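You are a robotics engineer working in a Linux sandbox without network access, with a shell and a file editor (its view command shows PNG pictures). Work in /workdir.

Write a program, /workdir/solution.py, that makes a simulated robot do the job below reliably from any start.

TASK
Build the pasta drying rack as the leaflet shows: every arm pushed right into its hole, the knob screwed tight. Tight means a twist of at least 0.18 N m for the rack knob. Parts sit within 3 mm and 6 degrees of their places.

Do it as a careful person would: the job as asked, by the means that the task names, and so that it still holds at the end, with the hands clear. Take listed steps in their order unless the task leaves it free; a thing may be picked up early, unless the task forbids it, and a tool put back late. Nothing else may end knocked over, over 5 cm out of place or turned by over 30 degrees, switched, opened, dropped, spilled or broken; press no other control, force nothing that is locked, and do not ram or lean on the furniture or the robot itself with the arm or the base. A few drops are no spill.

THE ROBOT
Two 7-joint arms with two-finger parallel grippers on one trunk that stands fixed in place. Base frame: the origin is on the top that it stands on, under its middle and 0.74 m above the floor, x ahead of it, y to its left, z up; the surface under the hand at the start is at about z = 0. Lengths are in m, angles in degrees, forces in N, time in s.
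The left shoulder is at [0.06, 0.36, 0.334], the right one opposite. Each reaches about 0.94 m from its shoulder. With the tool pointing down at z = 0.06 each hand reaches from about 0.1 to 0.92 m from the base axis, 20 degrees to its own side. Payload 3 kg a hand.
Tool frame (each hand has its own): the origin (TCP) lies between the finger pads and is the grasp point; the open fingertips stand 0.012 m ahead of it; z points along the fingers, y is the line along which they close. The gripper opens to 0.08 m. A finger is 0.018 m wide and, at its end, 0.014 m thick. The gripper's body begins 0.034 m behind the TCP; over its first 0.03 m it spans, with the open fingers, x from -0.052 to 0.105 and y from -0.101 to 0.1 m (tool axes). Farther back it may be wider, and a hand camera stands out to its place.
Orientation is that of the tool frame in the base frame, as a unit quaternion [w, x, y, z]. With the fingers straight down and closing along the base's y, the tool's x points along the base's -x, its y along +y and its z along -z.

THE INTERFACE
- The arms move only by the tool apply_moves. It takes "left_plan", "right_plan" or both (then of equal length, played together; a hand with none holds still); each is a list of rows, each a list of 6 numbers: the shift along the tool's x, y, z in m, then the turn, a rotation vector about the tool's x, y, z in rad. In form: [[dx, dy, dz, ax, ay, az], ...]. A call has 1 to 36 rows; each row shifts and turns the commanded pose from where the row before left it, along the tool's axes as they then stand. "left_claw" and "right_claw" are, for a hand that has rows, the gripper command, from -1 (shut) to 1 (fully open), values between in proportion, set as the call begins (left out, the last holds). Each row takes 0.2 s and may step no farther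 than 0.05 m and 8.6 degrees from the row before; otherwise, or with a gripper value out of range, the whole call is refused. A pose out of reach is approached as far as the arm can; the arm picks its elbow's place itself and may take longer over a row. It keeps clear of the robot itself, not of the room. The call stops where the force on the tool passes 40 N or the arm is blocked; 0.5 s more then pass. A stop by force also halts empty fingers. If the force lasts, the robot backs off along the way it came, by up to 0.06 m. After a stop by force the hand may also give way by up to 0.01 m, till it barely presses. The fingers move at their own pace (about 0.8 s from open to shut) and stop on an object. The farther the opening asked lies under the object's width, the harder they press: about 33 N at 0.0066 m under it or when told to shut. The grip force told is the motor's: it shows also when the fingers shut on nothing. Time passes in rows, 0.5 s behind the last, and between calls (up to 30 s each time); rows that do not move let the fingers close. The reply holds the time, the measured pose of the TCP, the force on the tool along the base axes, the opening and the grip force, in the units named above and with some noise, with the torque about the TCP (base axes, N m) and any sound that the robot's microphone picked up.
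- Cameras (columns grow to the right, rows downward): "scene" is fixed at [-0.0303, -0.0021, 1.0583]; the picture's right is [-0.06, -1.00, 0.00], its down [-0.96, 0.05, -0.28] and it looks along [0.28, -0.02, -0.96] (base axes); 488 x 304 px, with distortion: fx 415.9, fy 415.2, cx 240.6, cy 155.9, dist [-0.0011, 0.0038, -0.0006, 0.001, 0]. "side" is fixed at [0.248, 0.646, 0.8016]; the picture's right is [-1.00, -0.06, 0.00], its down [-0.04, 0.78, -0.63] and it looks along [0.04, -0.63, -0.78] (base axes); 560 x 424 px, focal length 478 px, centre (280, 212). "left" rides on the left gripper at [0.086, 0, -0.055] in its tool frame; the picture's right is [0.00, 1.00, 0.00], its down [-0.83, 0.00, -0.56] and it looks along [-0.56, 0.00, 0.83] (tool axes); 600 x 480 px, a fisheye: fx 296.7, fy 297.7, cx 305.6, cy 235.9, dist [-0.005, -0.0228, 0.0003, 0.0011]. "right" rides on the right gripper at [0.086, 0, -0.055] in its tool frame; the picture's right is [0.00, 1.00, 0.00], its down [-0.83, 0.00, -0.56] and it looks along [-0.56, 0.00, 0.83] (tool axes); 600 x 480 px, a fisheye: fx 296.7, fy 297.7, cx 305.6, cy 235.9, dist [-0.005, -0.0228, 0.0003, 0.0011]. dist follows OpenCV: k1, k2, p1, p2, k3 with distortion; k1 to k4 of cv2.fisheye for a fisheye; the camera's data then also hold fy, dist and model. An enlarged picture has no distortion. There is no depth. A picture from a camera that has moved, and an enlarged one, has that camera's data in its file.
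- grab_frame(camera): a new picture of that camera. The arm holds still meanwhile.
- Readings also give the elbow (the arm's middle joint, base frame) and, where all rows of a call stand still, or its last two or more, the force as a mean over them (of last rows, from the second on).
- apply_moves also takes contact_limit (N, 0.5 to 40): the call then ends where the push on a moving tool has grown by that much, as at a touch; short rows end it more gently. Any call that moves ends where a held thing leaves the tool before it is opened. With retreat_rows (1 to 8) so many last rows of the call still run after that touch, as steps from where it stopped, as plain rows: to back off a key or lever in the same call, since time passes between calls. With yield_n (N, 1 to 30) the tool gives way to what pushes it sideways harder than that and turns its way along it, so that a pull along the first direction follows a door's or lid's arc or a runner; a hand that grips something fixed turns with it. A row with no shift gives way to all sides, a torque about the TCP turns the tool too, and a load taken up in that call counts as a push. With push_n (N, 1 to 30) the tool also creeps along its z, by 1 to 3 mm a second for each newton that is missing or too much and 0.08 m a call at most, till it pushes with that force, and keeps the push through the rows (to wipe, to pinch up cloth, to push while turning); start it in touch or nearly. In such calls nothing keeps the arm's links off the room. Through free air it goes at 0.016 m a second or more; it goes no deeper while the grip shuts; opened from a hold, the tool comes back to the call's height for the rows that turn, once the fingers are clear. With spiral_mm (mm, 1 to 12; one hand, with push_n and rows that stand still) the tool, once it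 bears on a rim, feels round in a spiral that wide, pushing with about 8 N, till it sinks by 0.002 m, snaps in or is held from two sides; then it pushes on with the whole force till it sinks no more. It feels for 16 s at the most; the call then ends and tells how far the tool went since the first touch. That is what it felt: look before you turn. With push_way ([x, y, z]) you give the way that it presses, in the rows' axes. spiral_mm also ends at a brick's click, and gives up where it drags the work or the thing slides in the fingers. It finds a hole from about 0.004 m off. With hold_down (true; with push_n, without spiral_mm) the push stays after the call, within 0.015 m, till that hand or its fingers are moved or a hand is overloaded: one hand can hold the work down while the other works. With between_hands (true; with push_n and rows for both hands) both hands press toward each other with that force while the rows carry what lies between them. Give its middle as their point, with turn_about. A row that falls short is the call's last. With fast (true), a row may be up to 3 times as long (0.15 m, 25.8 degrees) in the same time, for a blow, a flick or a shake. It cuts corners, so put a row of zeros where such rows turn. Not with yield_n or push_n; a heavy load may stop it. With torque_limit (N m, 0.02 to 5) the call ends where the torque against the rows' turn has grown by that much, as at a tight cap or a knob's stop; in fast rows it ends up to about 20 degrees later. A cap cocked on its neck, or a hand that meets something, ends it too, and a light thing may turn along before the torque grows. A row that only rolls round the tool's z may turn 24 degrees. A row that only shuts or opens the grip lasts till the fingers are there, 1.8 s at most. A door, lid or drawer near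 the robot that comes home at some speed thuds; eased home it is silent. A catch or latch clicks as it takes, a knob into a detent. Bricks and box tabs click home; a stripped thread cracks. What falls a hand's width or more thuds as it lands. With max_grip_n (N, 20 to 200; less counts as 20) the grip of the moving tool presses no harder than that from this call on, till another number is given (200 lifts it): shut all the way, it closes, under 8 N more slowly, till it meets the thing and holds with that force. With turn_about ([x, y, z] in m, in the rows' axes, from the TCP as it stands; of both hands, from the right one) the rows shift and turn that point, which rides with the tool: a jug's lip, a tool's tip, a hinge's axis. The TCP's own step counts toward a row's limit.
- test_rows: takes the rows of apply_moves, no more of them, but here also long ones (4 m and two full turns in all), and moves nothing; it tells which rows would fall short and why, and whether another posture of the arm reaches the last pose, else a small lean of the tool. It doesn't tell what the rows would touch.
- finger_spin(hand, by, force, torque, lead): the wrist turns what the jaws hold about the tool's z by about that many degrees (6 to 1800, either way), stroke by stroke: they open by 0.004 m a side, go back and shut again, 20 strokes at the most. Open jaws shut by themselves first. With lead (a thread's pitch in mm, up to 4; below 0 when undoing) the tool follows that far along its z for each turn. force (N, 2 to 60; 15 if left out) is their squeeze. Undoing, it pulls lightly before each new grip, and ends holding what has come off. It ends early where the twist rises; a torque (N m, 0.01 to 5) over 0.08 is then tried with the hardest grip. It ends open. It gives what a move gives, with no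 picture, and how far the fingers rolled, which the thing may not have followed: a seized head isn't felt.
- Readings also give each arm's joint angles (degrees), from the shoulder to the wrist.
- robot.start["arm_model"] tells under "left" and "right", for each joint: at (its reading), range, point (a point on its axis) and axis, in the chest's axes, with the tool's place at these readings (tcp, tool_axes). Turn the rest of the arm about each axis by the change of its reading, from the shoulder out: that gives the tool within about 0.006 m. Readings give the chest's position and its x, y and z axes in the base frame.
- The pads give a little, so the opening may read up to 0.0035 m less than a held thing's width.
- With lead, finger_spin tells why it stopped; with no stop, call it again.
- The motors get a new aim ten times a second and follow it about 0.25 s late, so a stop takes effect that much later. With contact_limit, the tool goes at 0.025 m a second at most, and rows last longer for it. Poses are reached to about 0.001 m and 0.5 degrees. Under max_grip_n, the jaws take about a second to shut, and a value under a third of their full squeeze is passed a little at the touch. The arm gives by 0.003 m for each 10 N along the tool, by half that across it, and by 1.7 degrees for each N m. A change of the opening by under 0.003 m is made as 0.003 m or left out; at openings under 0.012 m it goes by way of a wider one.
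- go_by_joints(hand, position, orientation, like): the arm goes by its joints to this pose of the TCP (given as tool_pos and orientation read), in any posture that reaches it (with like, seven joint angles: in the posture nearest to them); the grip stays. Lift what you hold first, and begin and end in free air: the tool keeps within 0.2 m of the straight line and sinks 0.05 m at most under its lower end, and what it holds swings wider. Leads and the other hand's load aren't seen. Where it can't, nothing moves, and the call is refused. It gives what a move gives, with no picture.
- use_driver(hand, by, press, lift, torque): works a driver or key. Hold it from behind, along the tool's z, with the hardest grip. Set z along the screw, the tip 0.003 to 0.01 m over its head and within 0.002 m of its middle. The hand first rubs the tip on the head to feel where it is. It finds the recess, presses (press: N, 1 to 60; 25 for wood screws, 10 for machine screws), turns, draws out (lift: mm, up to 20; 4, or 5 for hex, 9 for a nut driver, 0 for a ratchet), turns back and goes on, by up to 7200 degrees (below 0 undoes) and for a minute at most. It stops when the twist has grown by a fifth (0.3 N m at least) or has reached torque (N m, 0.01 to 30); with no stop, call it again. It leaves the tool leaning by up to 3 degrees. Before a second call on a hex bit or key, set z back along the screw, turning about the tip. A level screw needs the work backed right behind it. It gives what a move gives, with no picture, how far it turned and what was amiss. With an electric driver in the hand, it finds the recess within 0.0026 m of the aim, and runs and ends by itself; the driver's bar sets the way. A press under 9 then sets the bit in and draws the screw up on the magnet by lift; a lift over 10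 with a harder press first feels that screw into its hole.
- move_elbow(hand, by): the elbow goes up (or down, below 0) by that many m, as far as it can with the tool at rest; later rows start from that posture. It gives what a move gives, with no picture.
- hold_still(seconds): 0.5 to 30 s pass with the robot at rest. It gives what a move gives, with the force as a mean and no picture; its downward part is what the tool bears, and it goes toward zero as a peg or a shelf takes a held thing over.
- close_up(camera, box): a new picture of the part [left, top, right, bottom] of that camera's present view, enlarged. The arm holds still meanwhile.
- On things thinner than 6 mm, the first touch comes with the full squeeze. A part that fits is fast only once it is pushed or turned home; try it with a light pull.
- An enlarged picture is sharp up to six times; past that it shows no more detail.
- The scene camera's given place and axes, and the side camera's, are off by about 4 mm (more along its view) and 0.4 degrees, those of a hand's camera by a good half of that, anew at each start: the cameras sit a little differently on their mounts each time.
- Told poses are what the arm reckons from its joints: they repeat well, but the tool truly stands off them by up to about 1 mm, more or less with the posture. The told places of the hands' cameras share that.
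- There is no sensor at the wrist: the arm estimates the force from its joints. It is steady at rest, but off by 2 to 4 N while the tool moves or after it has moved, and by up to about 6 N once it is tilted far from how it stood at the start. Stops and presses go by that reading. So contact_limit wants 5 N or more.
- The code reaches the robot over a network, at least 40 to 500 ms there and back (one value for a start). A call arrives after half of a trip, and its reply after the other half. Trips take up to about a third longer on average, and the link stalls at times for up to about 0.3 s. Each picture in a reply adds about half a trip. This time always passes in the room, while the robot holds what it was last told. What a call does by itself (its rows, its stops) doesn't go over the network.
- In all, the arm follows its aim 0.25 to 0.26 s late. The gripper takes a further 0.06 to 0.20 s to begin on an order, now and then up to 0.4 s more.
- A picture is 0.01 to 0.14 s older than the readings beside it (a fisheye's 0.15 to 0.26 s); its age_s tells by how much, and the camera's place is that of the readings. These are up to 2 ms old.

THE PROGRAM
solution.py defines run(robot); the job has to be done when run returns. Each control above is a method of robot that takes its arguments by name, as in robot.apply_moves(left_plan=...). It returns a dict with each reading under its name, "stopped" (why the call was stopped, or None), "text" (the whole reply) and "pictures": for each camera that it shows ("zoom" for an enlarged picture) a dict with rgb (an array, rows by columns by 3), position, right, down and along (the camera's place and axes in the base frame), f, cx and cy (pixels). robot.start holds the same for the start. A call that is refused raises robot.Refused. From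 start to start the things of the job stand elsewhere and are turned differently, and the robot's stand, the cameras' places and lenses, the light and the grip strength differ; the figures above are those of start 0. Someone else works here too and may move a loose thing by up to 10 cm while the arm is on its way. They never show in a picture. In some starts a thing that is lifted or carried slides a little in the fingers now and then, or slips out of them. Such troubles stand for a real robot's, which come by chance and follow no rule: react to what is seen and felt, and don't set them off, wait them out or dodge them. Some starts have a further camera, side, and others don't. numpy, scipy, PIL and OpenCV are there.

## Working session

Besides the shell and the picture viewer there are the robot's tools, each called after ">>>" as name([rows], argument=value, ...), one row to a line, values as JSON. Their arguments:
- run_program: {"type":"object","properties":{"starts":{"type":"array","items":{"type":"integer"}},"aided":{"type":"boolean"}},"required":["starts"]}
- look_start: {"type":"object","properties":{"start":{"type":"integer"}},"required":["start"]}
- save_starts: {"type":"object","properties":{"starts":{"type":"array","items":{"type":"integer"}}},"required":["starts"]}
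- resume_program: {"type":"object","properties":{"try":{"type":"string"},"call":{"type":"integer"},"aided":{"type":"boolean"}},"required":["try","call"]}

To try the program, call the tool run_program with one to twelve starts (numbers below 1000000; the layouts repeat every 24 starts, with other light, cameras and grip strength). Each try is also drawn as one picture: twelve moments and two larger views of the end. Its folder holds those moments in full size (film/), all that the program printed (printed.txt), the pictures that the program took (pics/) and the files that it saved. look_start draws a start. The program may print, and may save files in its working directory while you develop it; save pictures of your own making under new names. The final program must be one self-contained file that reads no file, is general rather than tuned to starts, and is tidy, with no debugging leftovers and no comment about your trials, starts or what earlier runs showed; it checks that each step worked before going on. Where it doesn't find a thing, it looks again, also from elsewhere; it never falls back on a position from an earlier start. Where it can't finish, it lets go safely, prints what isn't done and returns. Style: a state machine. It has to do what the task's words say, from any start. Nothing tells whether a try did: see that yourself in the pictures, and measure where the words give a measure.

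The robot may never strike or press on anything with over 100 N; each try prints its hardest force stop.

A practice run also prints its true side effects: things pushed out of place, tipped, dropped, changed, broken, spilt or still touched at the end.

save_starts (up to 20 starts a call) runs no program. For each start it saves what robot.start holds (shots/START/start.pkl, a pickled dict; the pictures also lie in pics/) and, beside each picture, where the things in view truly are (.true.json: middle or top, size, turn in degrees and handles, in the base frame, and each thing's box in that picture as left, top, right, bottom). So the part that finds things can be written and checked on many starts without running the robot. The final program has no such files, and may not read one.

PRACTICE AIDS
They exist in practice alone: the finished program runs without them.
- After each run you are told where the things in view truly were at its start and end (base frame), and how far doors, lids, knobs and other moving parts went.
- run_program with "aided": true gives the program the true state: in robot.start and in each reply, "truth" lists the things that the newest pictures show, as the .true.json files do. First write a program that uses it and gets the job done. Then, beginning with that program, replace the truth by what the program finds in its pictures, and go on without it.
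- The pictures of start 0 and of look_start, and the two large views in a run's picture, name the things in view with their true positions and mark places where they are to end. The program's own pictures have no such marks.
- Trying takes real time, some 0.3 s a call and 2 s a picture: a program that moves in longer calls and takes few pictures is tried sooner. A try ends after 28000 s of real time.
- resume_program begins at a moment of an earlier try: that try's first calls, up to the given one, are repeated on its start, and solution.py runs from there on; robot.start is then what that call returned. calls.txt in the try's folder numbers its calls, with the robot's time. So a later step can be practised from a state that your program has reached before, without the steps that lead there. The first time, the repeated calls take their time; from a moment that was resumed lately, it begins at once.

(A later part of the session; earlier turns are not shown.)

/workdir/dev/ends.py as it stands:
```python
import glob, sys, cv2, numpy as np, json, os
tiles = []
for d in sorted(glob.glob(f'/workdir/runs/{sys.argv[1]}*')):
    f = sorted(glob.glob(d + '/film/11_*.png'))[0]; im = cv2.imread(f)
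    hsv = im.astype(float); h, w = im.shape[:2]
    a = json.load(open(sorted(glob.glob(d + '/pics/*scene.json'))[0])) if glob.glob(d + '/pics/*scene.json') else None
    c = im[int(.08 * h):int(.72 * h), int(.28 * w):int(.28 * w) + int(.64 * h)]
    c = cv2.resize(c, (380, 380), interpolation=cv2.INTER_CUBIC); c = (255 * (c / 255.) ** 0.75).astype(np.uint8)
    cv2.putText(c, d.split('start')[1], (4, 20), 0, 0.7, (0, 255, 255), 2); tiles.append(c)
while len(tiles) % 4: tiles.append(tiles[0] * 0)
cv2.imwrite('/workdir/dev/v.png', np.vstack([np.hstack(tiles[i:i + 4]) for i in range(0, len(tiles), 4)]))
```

>>> run_program(starts=[133,135,136,142,143,146,147,148,150,151,152,158])

```text
start 133: the program ran to its end; ended at 1654 s after 847 calls; force stops 0; side effects: none; picture: runs/063_start133/film.png
truly, at the start (base frame, m): pasta rack stand middle [0.22, -0.141, 0.141], turned -69.0 degrees; green rack hub middle [0.248, 0.05, 0.021], turned -90.0 degrees; rack arm middle [0.39, 0.24, 0.024], turned 0.0 degrees; rack arm middle [0.389, -0.331, 0.024], turned 0.0 degrees; rack arm middle [0.39, 0.2, 0.024], turned 0.0 degrees; rack arm middle [0.389, -0.371, 0.024], turned 0.0 degrees; rack spacer middle [0.223, -0.354, 0.019], turned 57.0 degrees; white rack hub middle [0.248, 0.23, 0.021], turned -60.0 degrees; rack arm middle [0.39, 0.16, 0.024], turned 0.0 degrees; rack arm middle [0.389, -0.411, 0.024], turned 0.0 degrees; rack arm middle [0.39, 0.12, 0.024], turned 0.0 degrees; rack arm middle [0.388, -0.451, 0.024], turned 0.0 degrees; rack spacer middle [0.225, -0.288, 0.017], turned -102.0 degrees; red rack hub middle [0.196, 0.134, 0.019], turned -64.0 degrees; rack arm middle [0.39, 0.08, 0.024], turned 0.0 degrees; rack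 arm middle [0.388, -0.491, 0.024], turned 0.0 degrees
truly, at the end (base frame, m): pasta rack stand middle [0.334, -0.103, 0.141], turned -69.0 degrees; green rack hub middle [0.334, -0.103, 0.163], turned -158.0 degrees; rack arm middle [0.403, -0.156, 0.208], turned 142.0 degrees; rack arm middle [0.347, -0.017, 0.256], turned -99.0 degrees; rack arm middle [0.302, -0.022, 0.159], turned -68.0 degrees; rack arm middle [0.367, -0.183, 0.159], turned 112.0 degrees; rack spacer middle [0.335, -0.103, 0.187], turned -118.0 degrees; white rack hub middle [0.335, -0.102, 0.211], turned -128.0 degrees; rack arm middle [0.254, -0.136, 0.16], turned 23.0 degrees; rack arm middle [0.414, -0.07, 0.16], turned 22.0 degrees; rack arm middle [0.42, -0.116, 0.256], turned 171.0 degrees; rack arm middle [0.266, -0.049, 0.208], turned -38.0 degrees; rack spacer middle [0.335, -0.102, 0.235], turned -39.0 degrees; red rack hub middle [0.334, -0.103, 0.259], turned -99.0 degrees; rack arm middle [0.248, -0.092, 0.256], turned 173.0 degrees; rack arm middle [0.388, -0.034, 0.208], turned -128.0 degrees
Recovering from a setback: the green hub slipped out.
Recovering from a setback: the red hub slipped out.
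The rack is built.

start 135: the program ran to its end; ended at 1249 s after 695 calls; force stops 0; side effects: none; picture: runs/063_start135/film.png
truly, at the start (base frame, m): pasta rack stand middle [0.253, -0.129, 0.141], turned 162.0 degrees; green rack hub middle [0.155, 0.036, 0.013], turned 7.0 degrees; rack arm middle [0.39, 0.24, 0.024], turned 0.0 degrees; rack arm middle [0.381, -0.339, 0.024], turned -4.0 degrees; rack arm middle [0.39, 0.2, 0.024], turned 0.0 degrees; rack arm middle [0.378, -0.378, 0.024], turned -4.0 degrees; rack spacer middle [0.265, -0.371, 0.019], turned 12.0 degrees; white rack hub middle [0.087, 0.184, 0.013], turned 114.0 degrees; rack arm middle [0.39, 0.16, 0.024], turned 0.0 degrees; rack arm middle [0.376, -0.418, 0.024], turned -4.0 degrees; rack arm middle [0.39, 0.12, 0.024], turned 0.0 degrees; rack arm middle [0.373, -0.458, 0.024], turned -4.0 degrees; rack spacer middle [0.247, -0.313, 0.019], turned 127.0 degrees; red rack hub middle [0.251, 0.078, 0.021], turned -5.0 degrees; rack arm middle [0.39, 0.08, 0.024], turned 0.0 degrees; rack arm middle [0.371, -0.498, 0.024], turned -4.0 degrees
truly, at the end (base frame, m): pasta rack stand middle [0.272, -0.11, 0.141], turned 162.0 degrees; green rack hub middle [0.273, -0.11, 0.163], turned -108.0 degrees; rack arm middle [0.331, -0.175, 0.256], turned 132.0 degrees; rack arm middle [0.3, -0.028, 0.16], turned -109.0 degrees; rack arm middle [0.291, -0.194, 0.208], turned 102.0 degrees; rack arm middle [0.357, -0.091, 0.208], turned -168.0 degrees; rack spacer middle [0.272, -0.11, 0.235], turned 69.0 degrees; white rack hub middle [0.272, -0.11, 0.211], turned -168.0 degrees; rack arm middle [0.187, -0.128, 0.208], turned 12.0 degrees; rack arm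 middle [0.255, -0.024, 0.208], turned -78.0 degrees; rack arm middle [0.19, -0.083, 0.16], turned 162.0 degrees; rack arm middle [0.209, -0.169, 0.256], turned -137.0 degrees; rack spacer middle [0.273, -0.11, 0.187], turned 110.0 degrees; red rack hub middle [0.272, -0.11, 0.259], turned -138.0 degrees; rack arm middle [0.246, -0.193, 0.16], turned -108.0 degrees; rack arm middle [0.338, -0.053, 0.256], turned 42.0 degrees
The rack is built.

start 136: the program ran to its end; ended at 1153 s after 676 calls; force stops 0; side effects: none; picture: runs/063_start136/film.png
truly, at the start (base frame, m): pasta rack stand middle [0.293, -0.105, 0.141], turned 180.0 degrees; green rack hub middle [0.183, 0.04, 0.017], turned 14.0 degrees; rack arm middle [0.39, 0.24, 0.024], turned 0.0 degrees; rack arm middle [0.373, -0.318, 0.024], turned 4.0 degrees; rack arm middle [0.39, 0.2, 0.024], turned 0.0 degrees; rack arm middle [0.375, -0.358, 0.024], turned 4.0 degrees; rack spacer middle [0.243, -0.416, 0.019], turned 67.0 degrees; white rack hub middle [0.248, 0.23, 0.021], turned -60.0 degrees; rack arm middle [0.39, 0.16, 0.024], turned 0.0 degrees; rack arm middle [0.378, -0.398, 0.024], turned 4.0 degrees; rack arm middle [0.39, 0.12, 0.024], turned 0.0 degrees; rack arm middle [0.381, -0.438, 0.024], turned 4.0 degrees; rack spacer middle [0.444, -0.265, 0.015], turned -144.0 degrees; red rack hub middle [0.077, 0.165, 0.013], turned 75.0 degrees; rack arm middle [0.39, 0.08, 0.024], turned 0.0 degrees; rack arm middle [0.384, -0.478, 0.024], turned 4.0 degrees
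truly, at the end (base frame, m): pasta rack stand middle [0.32, -0.097, 0.141], turned -180.0 degrees; green rack hub middle [0.32, -0.097, 0.163], turned -90.0 degrees; rack arm middle [0.245, -0.14, 0.208], turned -150.0 degrees; rack arm middle [0.32, -0.01, 0.16], turned -90.0 degrees; rack arm middle [0.277, -0.022, 0.208], turned 120.0 degrees; rack arm middle [0.395, -0.053, 0.208], turned 30.0 degrees; rack spacer middle [0.32, -0.097, 0.235], turned 173.0 degrees; white rack hub middle [0.32, -0.097, 0.211], turned -60.0 degrees; rack arm middle [0.364, -0.172, 0.208], turned 120.0 degrees; rack arm middle [0.395, -0.141, 0.256], turned -30.0 degrees; rack arm middle [0.321, -0.184, 0.16], turned -90.0 degrees; rack arm middle [0.277, -0.173, 0.256], turned -120.0 degrees; rack spacer middle [0.321, -0.097, 0.187], turned -137.0 degrees; red rack hub middle [0.32, -0.097, 0.259], turned 60.0 degrees; rack arm middle [0.233, -0.097, 0.16], turned 0.0 degrees; rack arm middle [0.245, -0.054, 0.256], turned -30.0 degrees
The rack is built.

start 142: the program ran to its end; ended at 1337 s after 715 calls; force stops 0; side effects: none; picture: runs/063_start142/film.png
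truly, at the start (base frame, m): pasta rack stand middle [0.223, -0.053, 0.141], turned 151.0 degrees; green rack hub middle [0.229, 0.147, 0.021], turned -15.0 degrees; rack arm middle [0.39, 0.34, 0.024], turned 0.0 degrees; rack arm middle [0.394, -0.233, 0.024], turned 3.0 degrees; rack arm middle [0.39, 0.3, 0.024], turned 0.0 degrees; rack arm middle [0.396, -0.273, 0.024], turned 3.0 degrees; rack spacer middle [0.389, -0.161, 0.011], turned -52.0 degrees; white rack hub middle [0.246, 0.351, 0.021], turned 40.0 degrees; rack arm middle [0.39, 0.26, 0.024], turned 0.0 degrees; rack arm middle [0.399, -0.312, 0.024], turned 3.0 degrees; rack arm middle [0.39, 0.22, 0.024], turned 0.0 degrees; rack arm middle [0.401, -0.352, 0.024], turned 3.0 degrees; rack spacer middle [0.231, -0.293, 0.019], turned 80.0 degrees; red rack hub middle [0.047, 0.142, 0.013], turned -127.0 degrees; rack arm middle [0.39, 0.18, 0.024], turned 0.0 degrees; rack arm middle [0.403, -0.392, 0.024], turned 3.0 degrees
truly, at the end (base frame, m): pasta rack stand middle [0.256, -0.04, 0.141], turned 150.0 degrees; green rack hub middle [0.256, -0.039, 0.163], turned -30.0 degrees; rack arm middle [0.181, -0.083, 0.256], turned 30.0 degrees; rack arm middle [0.18, 0.005, 0.16], turned -31.0 degrees; rack arm middle [0.213, 0.036, 0.256], turned -61.0 degrees; rack arm middle [0.213, -0.115, 0.16], turned 60.0 degrees; rack spacer middle [0.256, -0.04, 0.235], turned -101.0 degrees; white rack hub middle [0.256, -0.04, 0.211], turned 91.0 degrees; rack arm middle [0.169, -0.04, 0.208], turned 0.0 degrees; rack arm middle [0.257, -0.127, 0.208], turned 90.0 degrees; rack arm middle [0.256, 0.047, 0.208], turned -90.0 degrees; rack arm middle [0.343, -0.039, 0.208], turned -179.0 degrees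; rack spacer middle [0.256, -0.04, 0.187], turned 49.0 degrees; red rack hub middle [0.256, -0.04, 0.259], turned -150.0 degrees; rack arm middle [0.299, 0.036, 0.16], turned 60.0 degrees; rack arm middle [0.299, -0.116, 0.256], turned 119.0 degrees
Recovering from a setback: the red hub slipped out.
The rack is built.

start 143: the program ran to its end; ended at 1458 s after 679 calls; force stops 0; side effects: none; picture: runs/063_start143/film.png
truly, at the start (base frame, m): pasta rack stand middle [0.235, -0.163, 0.141], turned 172.0 degrees; green rack hub middle [0.208, 0.003, 0.02], turned -12.0 degrees; rack arm middle [0.39, 0.24, 0.024], turned 0.0 degrees; rack arm middle [0.391, -0.328, 0.024], turned -1.0 degrees; rack arm middle [0.39, 0.2, 0.024], turned 0.0 degrees; rack arm middle [0.391, -0.368, 0.024], turned -1.0 degrees; rack spacer middle [0.277, -0.302, 0.019], turned 96.0 degrees; white rack hub middle [0.172, 0.203, 0.013], turned 157.0 degrees; rack arm middle [0.39, 0.16, 0.024], turned 0.0 degrees; rack arm middle [0.391, -0.408, 0.024], turned -1.0 degrees; rack arm middle [0.39, 0.12, 0.024], turned 0.0 degrees; rack arm middle [0.39, -0.448, 0.024], turned -1.0 degrees; rack spacer middle [0.249, -0.401, 0.019], turned 30.0 degrees; red rack hub middle [0.12, 0.096, 0.013], turned -143.0 degrees; rack arm middle [0.39, 0.08, 0.024], turned 0.0 degrees; rack arm middle [0.39, -0.488, 0.024], turned -1.0 degrees
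truly, at the end (base frame, m): pasta rack stand middle [0.305, -0.092, 0.141], turned 173.0 degrees; green rack hub middle [0.305, -0.092, 0.163], turned -7.0 degrees; rack arm middle [0.235, -0.04, 0.256], turned -37.0 degrees; rack arm middle [0.316, -0.006, 0.16], turned -97.0 degrees; rack arm middle [0.386, -0.059, 0.208], turned 23.0 degrees; rack arm middle [0.339, -0.173, 0.208], turned 113.0 degrees; rack spacer middle [0.305, -0.091, 0.235], turned -45.0 degrees; white rack hub middle [0.305, -0.092, 0.211], turned -158.0 degrees; rack arm middle [0.225, -0.126, 0.208], turned 23.0 degrees; rack arm middle [0.272, -0.012, 0.208], turned 113.0 degrees; rack arm middle [0.219, -0.079, 0.16], turned 171.0 degrees; rack arm middle [0.251, -0.161, 0.256], turned 52.0 degrees; rack spacer middle [0.305, -0.092, 0.187], turned 128.0 degrees; red rack hub middle [0.305, -0.092, 0.259], turned 142.0 degrees; rack arm middle [0.295, -0.179, 0.16], turned 83.0 degrees; rack arm middle [0.373, -0.146, 0.256], turned 142.0 degrees
The rack is built.

start 146: the program ran to its end; ended at 1226 s after 675 calls; force stops 0; side effects: none; picture: runs/063_start146/film.png
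truly, at the start (base frame, m): pasta rack stand middle [0.341, -0.159, 0.141], turned -168.0 degrees; green rack hub middle [0.199, 0.028, 0.02], turned 75.0 degrees; rack arm middle [0.39, 0.24, 0.024], turned 0.0 degrees; rack arm middle [0.371, -0.322, 0.024], turned 5.0 degrees; rack arm middle [0.39, 0.2, 0.024], turned 0.0 degrees; rack arm middle [0.375, -0.361, 0.024], turned 5.0 degrees; rack spacer middle [0.236, -0.383, 0.019], turned 145.0 degrees; white rack hub middle [0.241, 0.242, 0.021], turned 91.0 degrees; rack arm middle [0.39, 0.16, 0.024], turned 0.0 degrees; rack arm middle [0.378, -0.401, 0.024], turned 5.0 degrees; rack arm middle [0.39, 0.12, 0.024], turned 0.0 degrees; rack arm middle [0.382, -0.441, 0.024], turned 5.0 degrees; rack spacer middle [0.266, -0.457, 0.019], turned 149.0 degrees; red rack hub middle [0.054, 0.179, 0.013], turned 120.0 degrees; rack arm middle [0.39, 0.08, 0.024], turned 0.0 degrees; rack arm middle [0.386, -0.481, 0.024], turned 5.0 degrees
truly, at the end (base frame, m): pasta rack stand middle [0.352, -0.136, 0.141], turned -168.0 degrees; green rack hub middle [0.352, -0.136, 0.163], turned 12.0 degrees; rack arm middle [0.269, -0.11, 0.256], turned -18.0 degrees; rack arm middle [0.37, -0.221, 0.159], turned 102.0 degrees; rack arm middle [0.288, -0.194, 0.208], turned 42.0 degrees; rack arm middle [0.437, -0.117, 0.159], turned 12.0 degrees; rack spacer middle [0.352, -0.136, 0.187], turned 156.0 degrees; white rack hub middle [0.352, -0.136, 0.211], turned 42.0 degrees; rack arm middle [0.295, -0.071, 0.208], turned 131.0 degrees; rack arm middle [0.417, -0.079, 0.208], turned 42.0 degrees; rack arm middle [0.41, -0.201, 0.208], turned 131.0 degrees; rack arm middle [0.324, -0.219, 0.256], turned -109.0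 degrees; rack spacer middle [0.352, -0.136, 0.235], turned 161.0 degrees; red rack hub middle [0.352, -0.136, 0.259], turned 162.0 degrees; rack arm middle [0.334, -0.051, 0.16], turned 102.0 degrees; rack arm middle [0.434, -0.164, 0.256], turned 162.0 degrees
Recovering from a setback: the white hub slipped out.
The rack is built.

start 147: the program ran to its end; ended at 1249 s after 689 calls; force stops 0; side effects: none; picture: runs/063_start147/film.png
truly, at the start (base frame, m): pasta rack stand middle [0.349, 0.072, 0.141], turned 91.0 degrees; green rack hub middle [0.251, 0.297, 0.021], turned 8.0 degrees; rack arm middle [0.39, 0.44, 0.024], turned 0.0 degrees; rack arm middle [0.39, -0.125, 0.024], turned 0.0 degrees; rack arm middle [0.39, 0.4, 0.024], turned 0.0 degrees; rack arm middle [0.39, -0.165, 0.024], turned 0.0 degrees; rack spacer middle [0.429, -0.076, 0.015], turned 62.0 degrees; white rack hub middle [0.192, 0.404, 0.019], turned -143.0 degrees; rack arm middle [0.39, 0.36, 0.024], turned 0.0 degrees; rack arm middle [0.39, -0.205, 0.024], turned 0.0 degrees; rack arm middle [0.39, 0.32, 0.024], turned 0.0 degrees; rack arm middle [0.39, -0.245, 0.024], turned 0.0 degrees; rack spacer middle [0.243, -0.163, 0.019], turned 146.0 degrees; red rack hub middle [0.055, 0.214, 0.013], turned 158.0 degrees; rack arm middle [0.39, 0.28, 0.024], turned 0.0 degrees; rack arm middle [0.39, -0.285, 0.024], turned 0.0 degrees
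truly, at the end (base frame, m): pasta rack stand middle [0.348, 0.072, 0.141], turned 91.0 degrees; green rack hub middle [0.348, 0.072, 0.163], turned 1.0 degrees; rack arm middle [0.425, 0.03, 0.256], turned 151.0 degrees; rack arm middle [0.347, 0.159, 0.159], turned 91.0 degrees; rack arm middle [0.391, 0.148, 0.256], turned -119.0 degrees; rack arm middle [0.261, 0.071, 0.159], turned -179.0 degrees; rack spacer middle [0.349, 0.072, 0.187], turned 92.0 degrees; white rack hub middle [0.348, 0.072, 0.211], turned 120.0 degrees; rack arm middle [0.273, 0.028, 0.208], turned 30.0 degrees; rack arm middle [0.305, 0.148, 0.208], turned -60.0 degrees; rack arm middle [0.423, 0.117, 0.208], turned 31.0 degrees; rack arm middle [0.392, -0.003, 0.208], turned 120.0 degrees; rack spacer middle [0.348, 0.072, 0.235], turned 147.0 degrees; red rack hub middle [0.349, 0.072, 0.259], turned -120.0 degrees; rack arm middle [0.435, 0.073, 0.16], turned 1.0 degrees; rack arm middle [0.273, 0.115, 0.256], turned 150.0 degrees
Recovering from a setback: the fingers missed the spacer.
The rack is built.

start 148: the program ran to its end; ended at 1562 s after 793 calls; force stops 0; side effects: none; picture: runs/063_start148/film.png
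truly, at the start (base frame, m): pasta rack stand middle [0.294, -0.133, 0.141], turned -167.0 degrees; green rack hub middle [0.225, 0.026, 0.021], turned 159.0 degrees; rack arm middle [0.39, 0.24, 0.024], turned 0.0 degrees; rack arm middle [0.39, -0.325, 0.024], turned 0.0 degrees; rack arm middle [0.39, 0.2, 0.024], turned 0.0 degrees; rack arm middle [0.39, -0.365, 0.024], turned 0.0 degrees; rack spacer middle [0.348, -0.283, 0.017], turned -74.0 degrees; white rack hub middle [0.084, 0.212, 0.013], turned 151.0 degrees; rack arm middle [0.39, 0.16, 0.024], turned 0.0 degrees; rack arm middle [0.39, -0.405, 0.024], turned 0.0 degrees; rack arm middle [0.39, 0.12, 0.024], turned 0.0 degrees; rack arm middle [0.39, -0.445, 0.024], turned 0.0 degrees; rack spacer middle [0.284, -0.269, 0.011], turned -2.0 degrees; red rack hub middle [0.106, 0.108, 0.013], turned -64.0 degrees; rack arm middle [0.39, 0.08, 0.024], turned 0.0 degrees; rack arm middle [0.39, -0.485, 0.024], turned 0.0 degrees
truly, at the end (base frame, m): pasta rack stand middle [0.402, -0.089, 0.141], turned -166.0 degrees; green rack hub middle [0.402, -0.089, 0.163], turned 104.0 degrees; rack arm middle [0.426, -0.005, 0.256], turned 74.0 degrees; rack arm middle [0.318, -0.111, 0.16], turned 14.0 degrees; rack arm middle [0.465, -0.028, 0.208], turned 44.0 degrees; rack arm middle [0.34, -0.15, 0.208], turned 44.0 degrees; rack spacer middle [0.402, -0.089, 0.235], turned 55.0 degrees; white rack hub middle [0.402, -0.089, 0.211], turned 134.0 degrees; rack arm middle [0.463, -0.152, 0.208], turned -46.0 degrees; rack arm middle [0.342, -0.027, 0.208], turned -46.0 degrees; rack arm middle [0.487, -0.069, 0.16], turned 14.0 degrees; rack arm middle [0.486, -0.112, 0.256], turned -16.0 degrees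; rack spacer middle [0.403, -0.089, 0.187], turned 72.0 degrees; red rack hub middle [0.402, -0.089, 0.259], turned -106.0 degrees; rack arm middle [0.424, -0.173, 0.16], turned 104.0 degrees; rack arm middle [0.379, -0.173, 0.256], turned -105.0 degrees
Recovering from a setback: the stand is not where it was.
Recovering from a setback: the fingers missed the arm.
The rack is built.

start 150: the program ran to its end; ended at 1375 s after 671 calls; force stops 0; side effects: none; picture: runs/063_start150/film.png
truly, at the start (base frame, m): pasta rack stand middle [0.348, -0.131, 0.141], turned -156.0 degrees; green rack hub middle [0.197, 0.039, 0.02], turned -170.0 degrees; rack arm middle [0.391, 0.238, 0.024], turned -1.0 degrees; rack arm middle [0.381, -0.34, 0.024], turned 5.0 degrees; rack arm middle [0.39, 0.198, 0.024], turned -1.0 degrees; rack arm middle [0.384, -0.38, 0.024], turned 5.0 degrees; rack spacer middle [0.317, -0.302, 0.017], turned -162.0 degrees; white rack hub middle [0.151, 0.221, 0.013], turned -77.0 degrees; rack arm middle [0.39, 0.158, 0.024], turned -1.0 degrees; rack arm middle [0.387, -0.419, 0.024], turned 5.0 degrees; rack arm middle [0.389, 0.118, 0.024], turned -1.0 degrees; rack arm middle [0.391, -0.459, 0.024], turned 5.0 degrees; rack spacer middle [0.215, -0.308, 0.016], turned -174.0 degrees; red rack hub middle [0.252, 0.246, 0.021], turned -18.0 degrees; rack arm middle [0.389, 0.078, 0.024], turned -1.0 degrees; rack arm middle [0.394, -0.499, 0.024], turned 5.0 degrees
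truly, at the end (base frame, m): pasta rack stand middle [0.348, -0.131, 0.141], turned -157.0 degrees; green rack hub middle [0.348, -0.131, 0.163], turned 113.0 degrees; rack arm middle [0.434, -0.141, 0.256], turned -7.0 degrees; rack arm middle [0.382, -0.211, 0.16], turned 113.0 degrees; rack arm middle [0.36, -0.045, 0.256], turned -97.0 degrees; rack arm middle [0.427, -0.096, 0.16], turned -157.0 degrees; rack spacer middle [0.347, -0.131, 0.235], turned -123.0 degrees; white rack hub middle [0.348, -0.131, 0.211], turned -36.0 degrees; rack arm middle [0.278, -0.079, 0.208], turned -37.0 degrees; rack arm middle [0.399, -0.06, 0.208], turned 54.0 degrees; rack arm middle [0.418, -0.182, 0.208], turned -36.0 degrees; rack arm middle [0.297, -0.201, 0.208], turned 54.0 degrees; rack spacer middle [0.348, -0.131, 0.187], turned -142.0 degrees; red rack hub middle [0.348, -0.131, 0.259], turned -97.0 degrees; rack arm middle [0.313, -0.051, 0.16], turned 113.0 degrees; rack arm middle [0.338, -0.217, 0.256], turned -97.0 degrees
Recovering from a setback: the fingers missed the red hub.
The rack is built.

start 151: the program ran to its end; ended at 1470 s after 693 calls; force stops 0; side effects: none; picture: runs/063_start151/film.png
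truly, at the start (base frame, m): pasta rack stand middle [0.243, -0.109, 0.141], turned 178.0 degrees; green rack hub middle [0.252, 0.058, 0.021], turned -93.0 degrees; rack arm middle [0.405, 0.24, 0.024], turned -3.0 degrees; rack arm middle [0.368, -0.33, 0.024], turned -1.0 degrees; rack arm middle [0.402, 0.2, 0.024], turned -3.0 degrees; rack arm middle [0.368, -0.37, 0.024], turned -1.0 degrees; rack spacer middle [0.404, -0.29, 0.017], turned -80.0 degrees; white rack hub middle [0.241, 0.19, 0.021], turned 115.0 degrees; rack arm middle [0.4, 0.16, 0.024], turned -3.0 degrees; rack arm middle [0.367, -0.41, 0.024], turned -1.0 degrees; rack arm middle [0.398, 0.12, 0.024], turned -3.0 degrees; rack arm middle [0.366, -0.45, 0.024], turned -1.0 degrees; rack spacer middle [0.288, -0.262, 0.011], turned 152.0 degrees; red rack hub middle [0.113, 0.053, 0.013], turned 112.0 degrees; rack arm middle [0.396, 0.08, 0.024], turned -3.0 degrees; rack arm middle [0.365, -0.49, 0.024], turned -1.0 degrees
truly, at the end (base frame, m): pasta rack stand middle [0.335, -0.108, 0.141], turned 178.0 degrees; green rack hub middle [0.335, -0.108, 0.163], turned 178.0 degrees; rack arm middle [0.409, -0.154, 0.256], turned -32.0 degrees; rack arm middle [0.332, -0.195, 0.159], turned 88.0 degrees; rack arm middle [0.259, -0.149, 0.208], turned 29.0 degrees; rack arm middle [0.377, -0.184, 0.208], turned -61.0 degrees; rack spacer middle [0.335, -0.107, 0.187], turned -59.0 degrees; white rack hub middle [0.335, -0.107, 0.211], turned 118.0 degrees; rack arm middle [0.412, -0.066, 0.208], turned 28.0 degrees; rack arm middle [0.295, -0.031, 0.208], turned 118.0 degrees; rack arm middle [0.337, -0.021, 0.16], turned 88.0 degrees; rack arm middle [0.289, -0.182, 0.256], turned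 58.0 degrees; rack spacer middle [0.335, -0.107, 0.235], turned 148.0 degrees; red rack hub middle [0.335, -0.108, 0.259], turned 58.0 degrees; rack arm middle [0.248, -0.105, 0.16], turned -2.0 degrees; rack arm middle [0.261, -0.062, 0.256], turned 148.0 degrees
The rack is built.

start 152: the program ran to its end; ended at 1395 s after 728 calls; force stops 0; side effects: none; picture: runs/063_start152/film.png
truly, at the start (base frame, m): pasta rack stand middle [0.267, -0.135, 0.141], turned -113.0 degrees; green rack hub middle [0.149, 0.058, 0.02], turned 0.0 degrees; rack arm middle [0.34, 0.24, 0.024], turned 0.0 degrees; rack arm middle [0.332, -0.33, 0.024], turned 2.0 degrees; rack arm middle [0.34, 0.2, 0.024], turned 0.0 degrees; rack arm middle [0.333, -0.37, 0.024], turned 2.0 degrees; rack spacer middle [0.189, -0.434, 0.019], turned -121.0 degrees; white rack hub middle [0.198, 0.23, 0.021], turned -60.0 degrees; rack arm middle [0.34, 0.16, 0.024], turned 0.0 degrees; rack arm middle [0.334, -0.41, 0.024], turned 2.0 degrees; rack arm middle [0.34, 0.12, 0.024], turned 0.0 degrees; rack arm middle [0.336, -0.45, 0.024], turned 2.0 degrees; rack spacer middle [0.253, -0.291, 0.017], turned 8.0 degrees; red rack hub middle [0.198, 0.14, 0.021], turned -30.0 degrees; rack arm middle [0.34, 0.08, 0.024], turned 0.0 degrees; rack arm middle [0.337, -0.49, 0.024], turned 2.0 degrees
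truly, at the end (base frame, m): pasta rack stand middle [0.287, -0.113, 0.141], turned -113.0 degrees; green rack hub middle [0.288, -0.113, 0.163], turned -23.0 degrees; rack arm middle [0.201, -0.122, 0.208], turned 6.0 degrees; rack arm middle [0.255, -0.193, 0.159], turned 68.0 degrees; rack arm middle [0.298, -0.199, 0.208], turned -83.0 degrees; rack arm middle [0.208, -0.078, 0.159], turned 156.0 degrees; rack spacer middle [0.287, -0.113, 0.187], turned -83.0 degrees; white rack hub middle [0.288, -0.112, 0.211], turned 7.0 degrees; rack arm middle [0.375, -0.103, 0.208], turned -174.0 degrees; rack arm middle [0.278, -0.026, 0.208], turned -84.0 degrees; rack arm middle [0.235, -0.043, 0.256], turned -53.0 degrees; rack arm middle [0.218, -0.165, 0.256], turned 37.0 degrees; rack spacer middle [0.287, -0.113, 0.235], turned 77.0 degrees; red rack hub middle [0.287, -0.113, 0.259], turned -53.0 degrees; rack arm middle [0.323, -0.033, 0.16], turned 66.0 degrees; rack arm middle [0.34, -0.183, 0.256], turned -53.0 degrees
The rack is built.

start 158: the program ran to its end; ended at 1172 s after 681 calls; force stops 0; side effects: none; picture: runs/063_start158/film.png
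truly, at the start (base frame, m): pasta rack stand middle [0.246, -0.269, 0.141], turned -80.0 degrees; green rack hub middle [0.124, -0.077, 0.013], turned -40.0 degrees; rack arm middle [0.39, 0.14, 0.024], turned 0.0 degrees; rack arm middle [0.399, -0.427, 0.024], turned -2.0 degrees; rack arm middle [0.39, 0.1, 0.024], turned 0.0 degrees; rack arm middle [0.398, -0.467, 0.024], turned -2.0 degrees; rack spacer middle [0.276, -0.515, 0.019], turned 179.0 degrees; white rack hub middle [0.248, 0.13, 0.021], turned -60.0 degrees; rack arm middle [0.39, 0.06, 0.024], turned 0.0 degrees; rack arm middle [0.396, -0.507, 0.024], turned -2.0 degrees; rack arm middle [0.39, 0.02, 0.024], turned 0.0 degrees; rack arm middle [0.395, -0.547, 0.024], turned -2.0 degrees; rack spacer middle [0.228, -0.516, 0.019], turned 26.0 degrees; red rack hub middle [0.113, 0.105, 0.013], turned -137.0 degrees; rack arm middle [0.39, -0.02, 0.024], turned 0.0 degrees; rack arm middle [0.393, -0.587, 0.024], turned -2.0 degrees
truly, at the end (base frame, m): pasta rack stand middle [0.4, -0.245, 0.141], turned -81.0 degrees; green rack hub middle [0.4, -0.245, 0.163], turned 9.0 degrees; rack arm middle [0.43, -0.164, 0.256], turned -110.0 degrees; rack arm middle [0.414, -0.331, 0.159], turned 99.0 degrees; rack arm middle [0.318, -0.215, 0.256], turned -20.0 degrees; rack arm middle [0.456, -0.311, 0.208], turned 130.0 degrees; rack spacer middle [0.399, -0.245, 0.187], turned -157.0 degrees; white rack hub middle [0.4, -0.245, 0.211], turned -50.0 degrees; rack arm middle [0.333, -0.3, 0.208], turned 39.0 degrees; rack arm middle [0.386, -0.16, 0.16], turned 99.0 degrees; rack arm middle [0.468, -0.189, 0.208], turned 39.0 degrees; rack arm middle [0.346, -0.177, 0.208], turned 129.0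 degrees; rack spacer middle [0.4, -0.246, 0.235], turned 97.0 degrees; red rack hub middle [0.4, -0.245, 0.259], turned 69.0 degrees; rack arm middle [0.485, -0.231, 0.16], turned -171.0 degrees; rack arm middle [0.369, -0.327, 0.256], turned 69.0 degrees
The rack is built.
```

```bash
cd /workdir && ./py dev/ends.py 063; cmp solution.py runs/063_start158/solution.py && echo same; for d in runs/063_*; do echo -n "$(basename $d) $(grep -c finger_spin $d/calls.txt); "; done
```

```text
same
063_start133 4; 063_start135 4; 063_start136 4; 063_start142 4; 063_start143 4; 063_start146 4; 063_start147 4; 063_start148 4; 063_start150 4; 063_start151 4; 063_start152 4; 063_start158 4; 
```

View /workdir/dev/v.png

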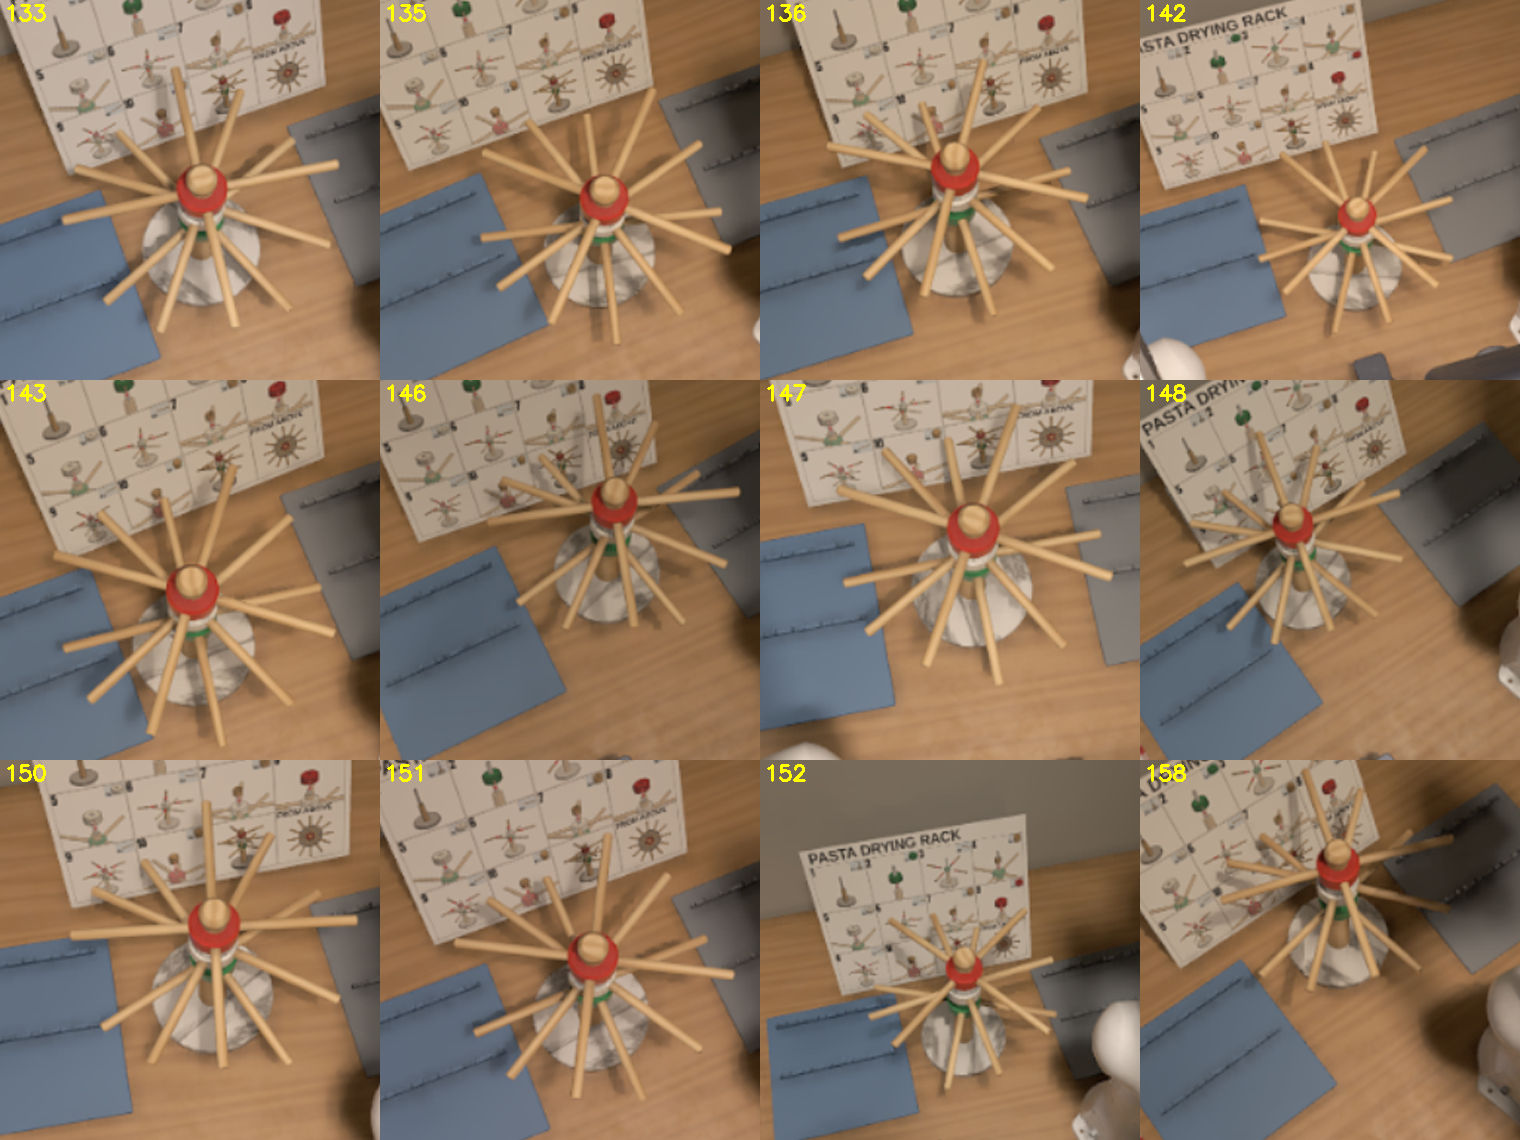

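```bash
cd /workdir && grep -niE "debug|todo|truth|pickle|imwrite|imread|open\(|layout|earlier run|\bstart [0-9]|\bstarts\b|aided|/workdir|/tmp" solution.py; grep -n "^import\|^from" solution.py; grep -n "print(" solution.py; grep -n "#" solution.py | grep -v "# -----" | cut -c1-150 | head -50; mkdir -p /tmp/alone && cp solution.py /tmp/alone/ && cd /tmp/alone && /workdir/py -c "import solution; print(callable(solution.run))"
```

```text
3:from collections import Counter
4:from contextlib import suppress
5:from enum import Enum, auto
6:from functools import cached_property
7:from itertools import chain, product
9:import cv2
10:import numpy as np
11:from scipy.spatial.transform import Rotation
2466:        print(f"Recovering from a setback: {trouble}.")
2487:        print(f"Not done: {'; '.join(faults)} ({self.trouble})." if faults else "The rack is built.")
13:# Sizes of the kit's parts, in m.
22:SAFE_HEIGHT = 0.36  # of the tool, over all that stands on the table
23:LEAST_GAP = 0.004  # between the robot and what it passes
24:UPRIGHT = 0.6  # the greatest tilt, in rad, of a part that still stands on its foot
25:TOPPLE = 0.4  # the greatest angle, in rad, through which a part may be left to settle when it is put down
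26:MOST_PLAY = 0.003  # by which an arm may stand out of its seat
27:KNOB_TORQUE = 0.27  # N m: tight with a margin
28:PATIENCE = 8  # setbacks at one step before the job is given up
161:        self.low[5] = 0.05  # the wrist never bends the other way
316:# The robot's camera pole: its foot, its clamp, the pole and its head.
808:        self.handy = handy  # whether it is known to lie where it can be taken when its turn comes
809:        self.sighted = None  # while it is held, its pose as last seen, in the frame of the hand's camera
850:        self.bearing = 0.0  # of the post's sides, as last seen
851:        self.proud = {}  # by hole, the pose to which an arm has yet to be pushed
935:    feet = level_grid((0.35, -0.5), (0.7, 0.5), 0.012, 0.0).reshape(-1, 3)  # x, y and turn
1037:# How the parts usually lie: kind, resting poses, doubt along the part's own axes, and guesses to try in a picture.
1045:# How they may lie after a fall.
1528:        self.held = None  # the part in that hand, with its pose in the tool frame
1529:        self.exits = []  # the poses that lead from a tight place back to free air
1530:        self.reach, self.snags = None, []  # the last reach, and those that ended in a setback
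1795:        # From below a part shows only some of the edges that it shows from above, so that view has to fit far better.
2105:# Where a hole is tried for, upward and sideways from where it is seen.
2138:        self.setbacks, self.choices, self.rolls = Counter(), Counter(), Counter()  # by stage
2139:        self.pushes = Counter()  # by hole
2140:        self.fallen = Counter()  # the kinds of part that may lie anyhow, and how often they have been missed
True
```

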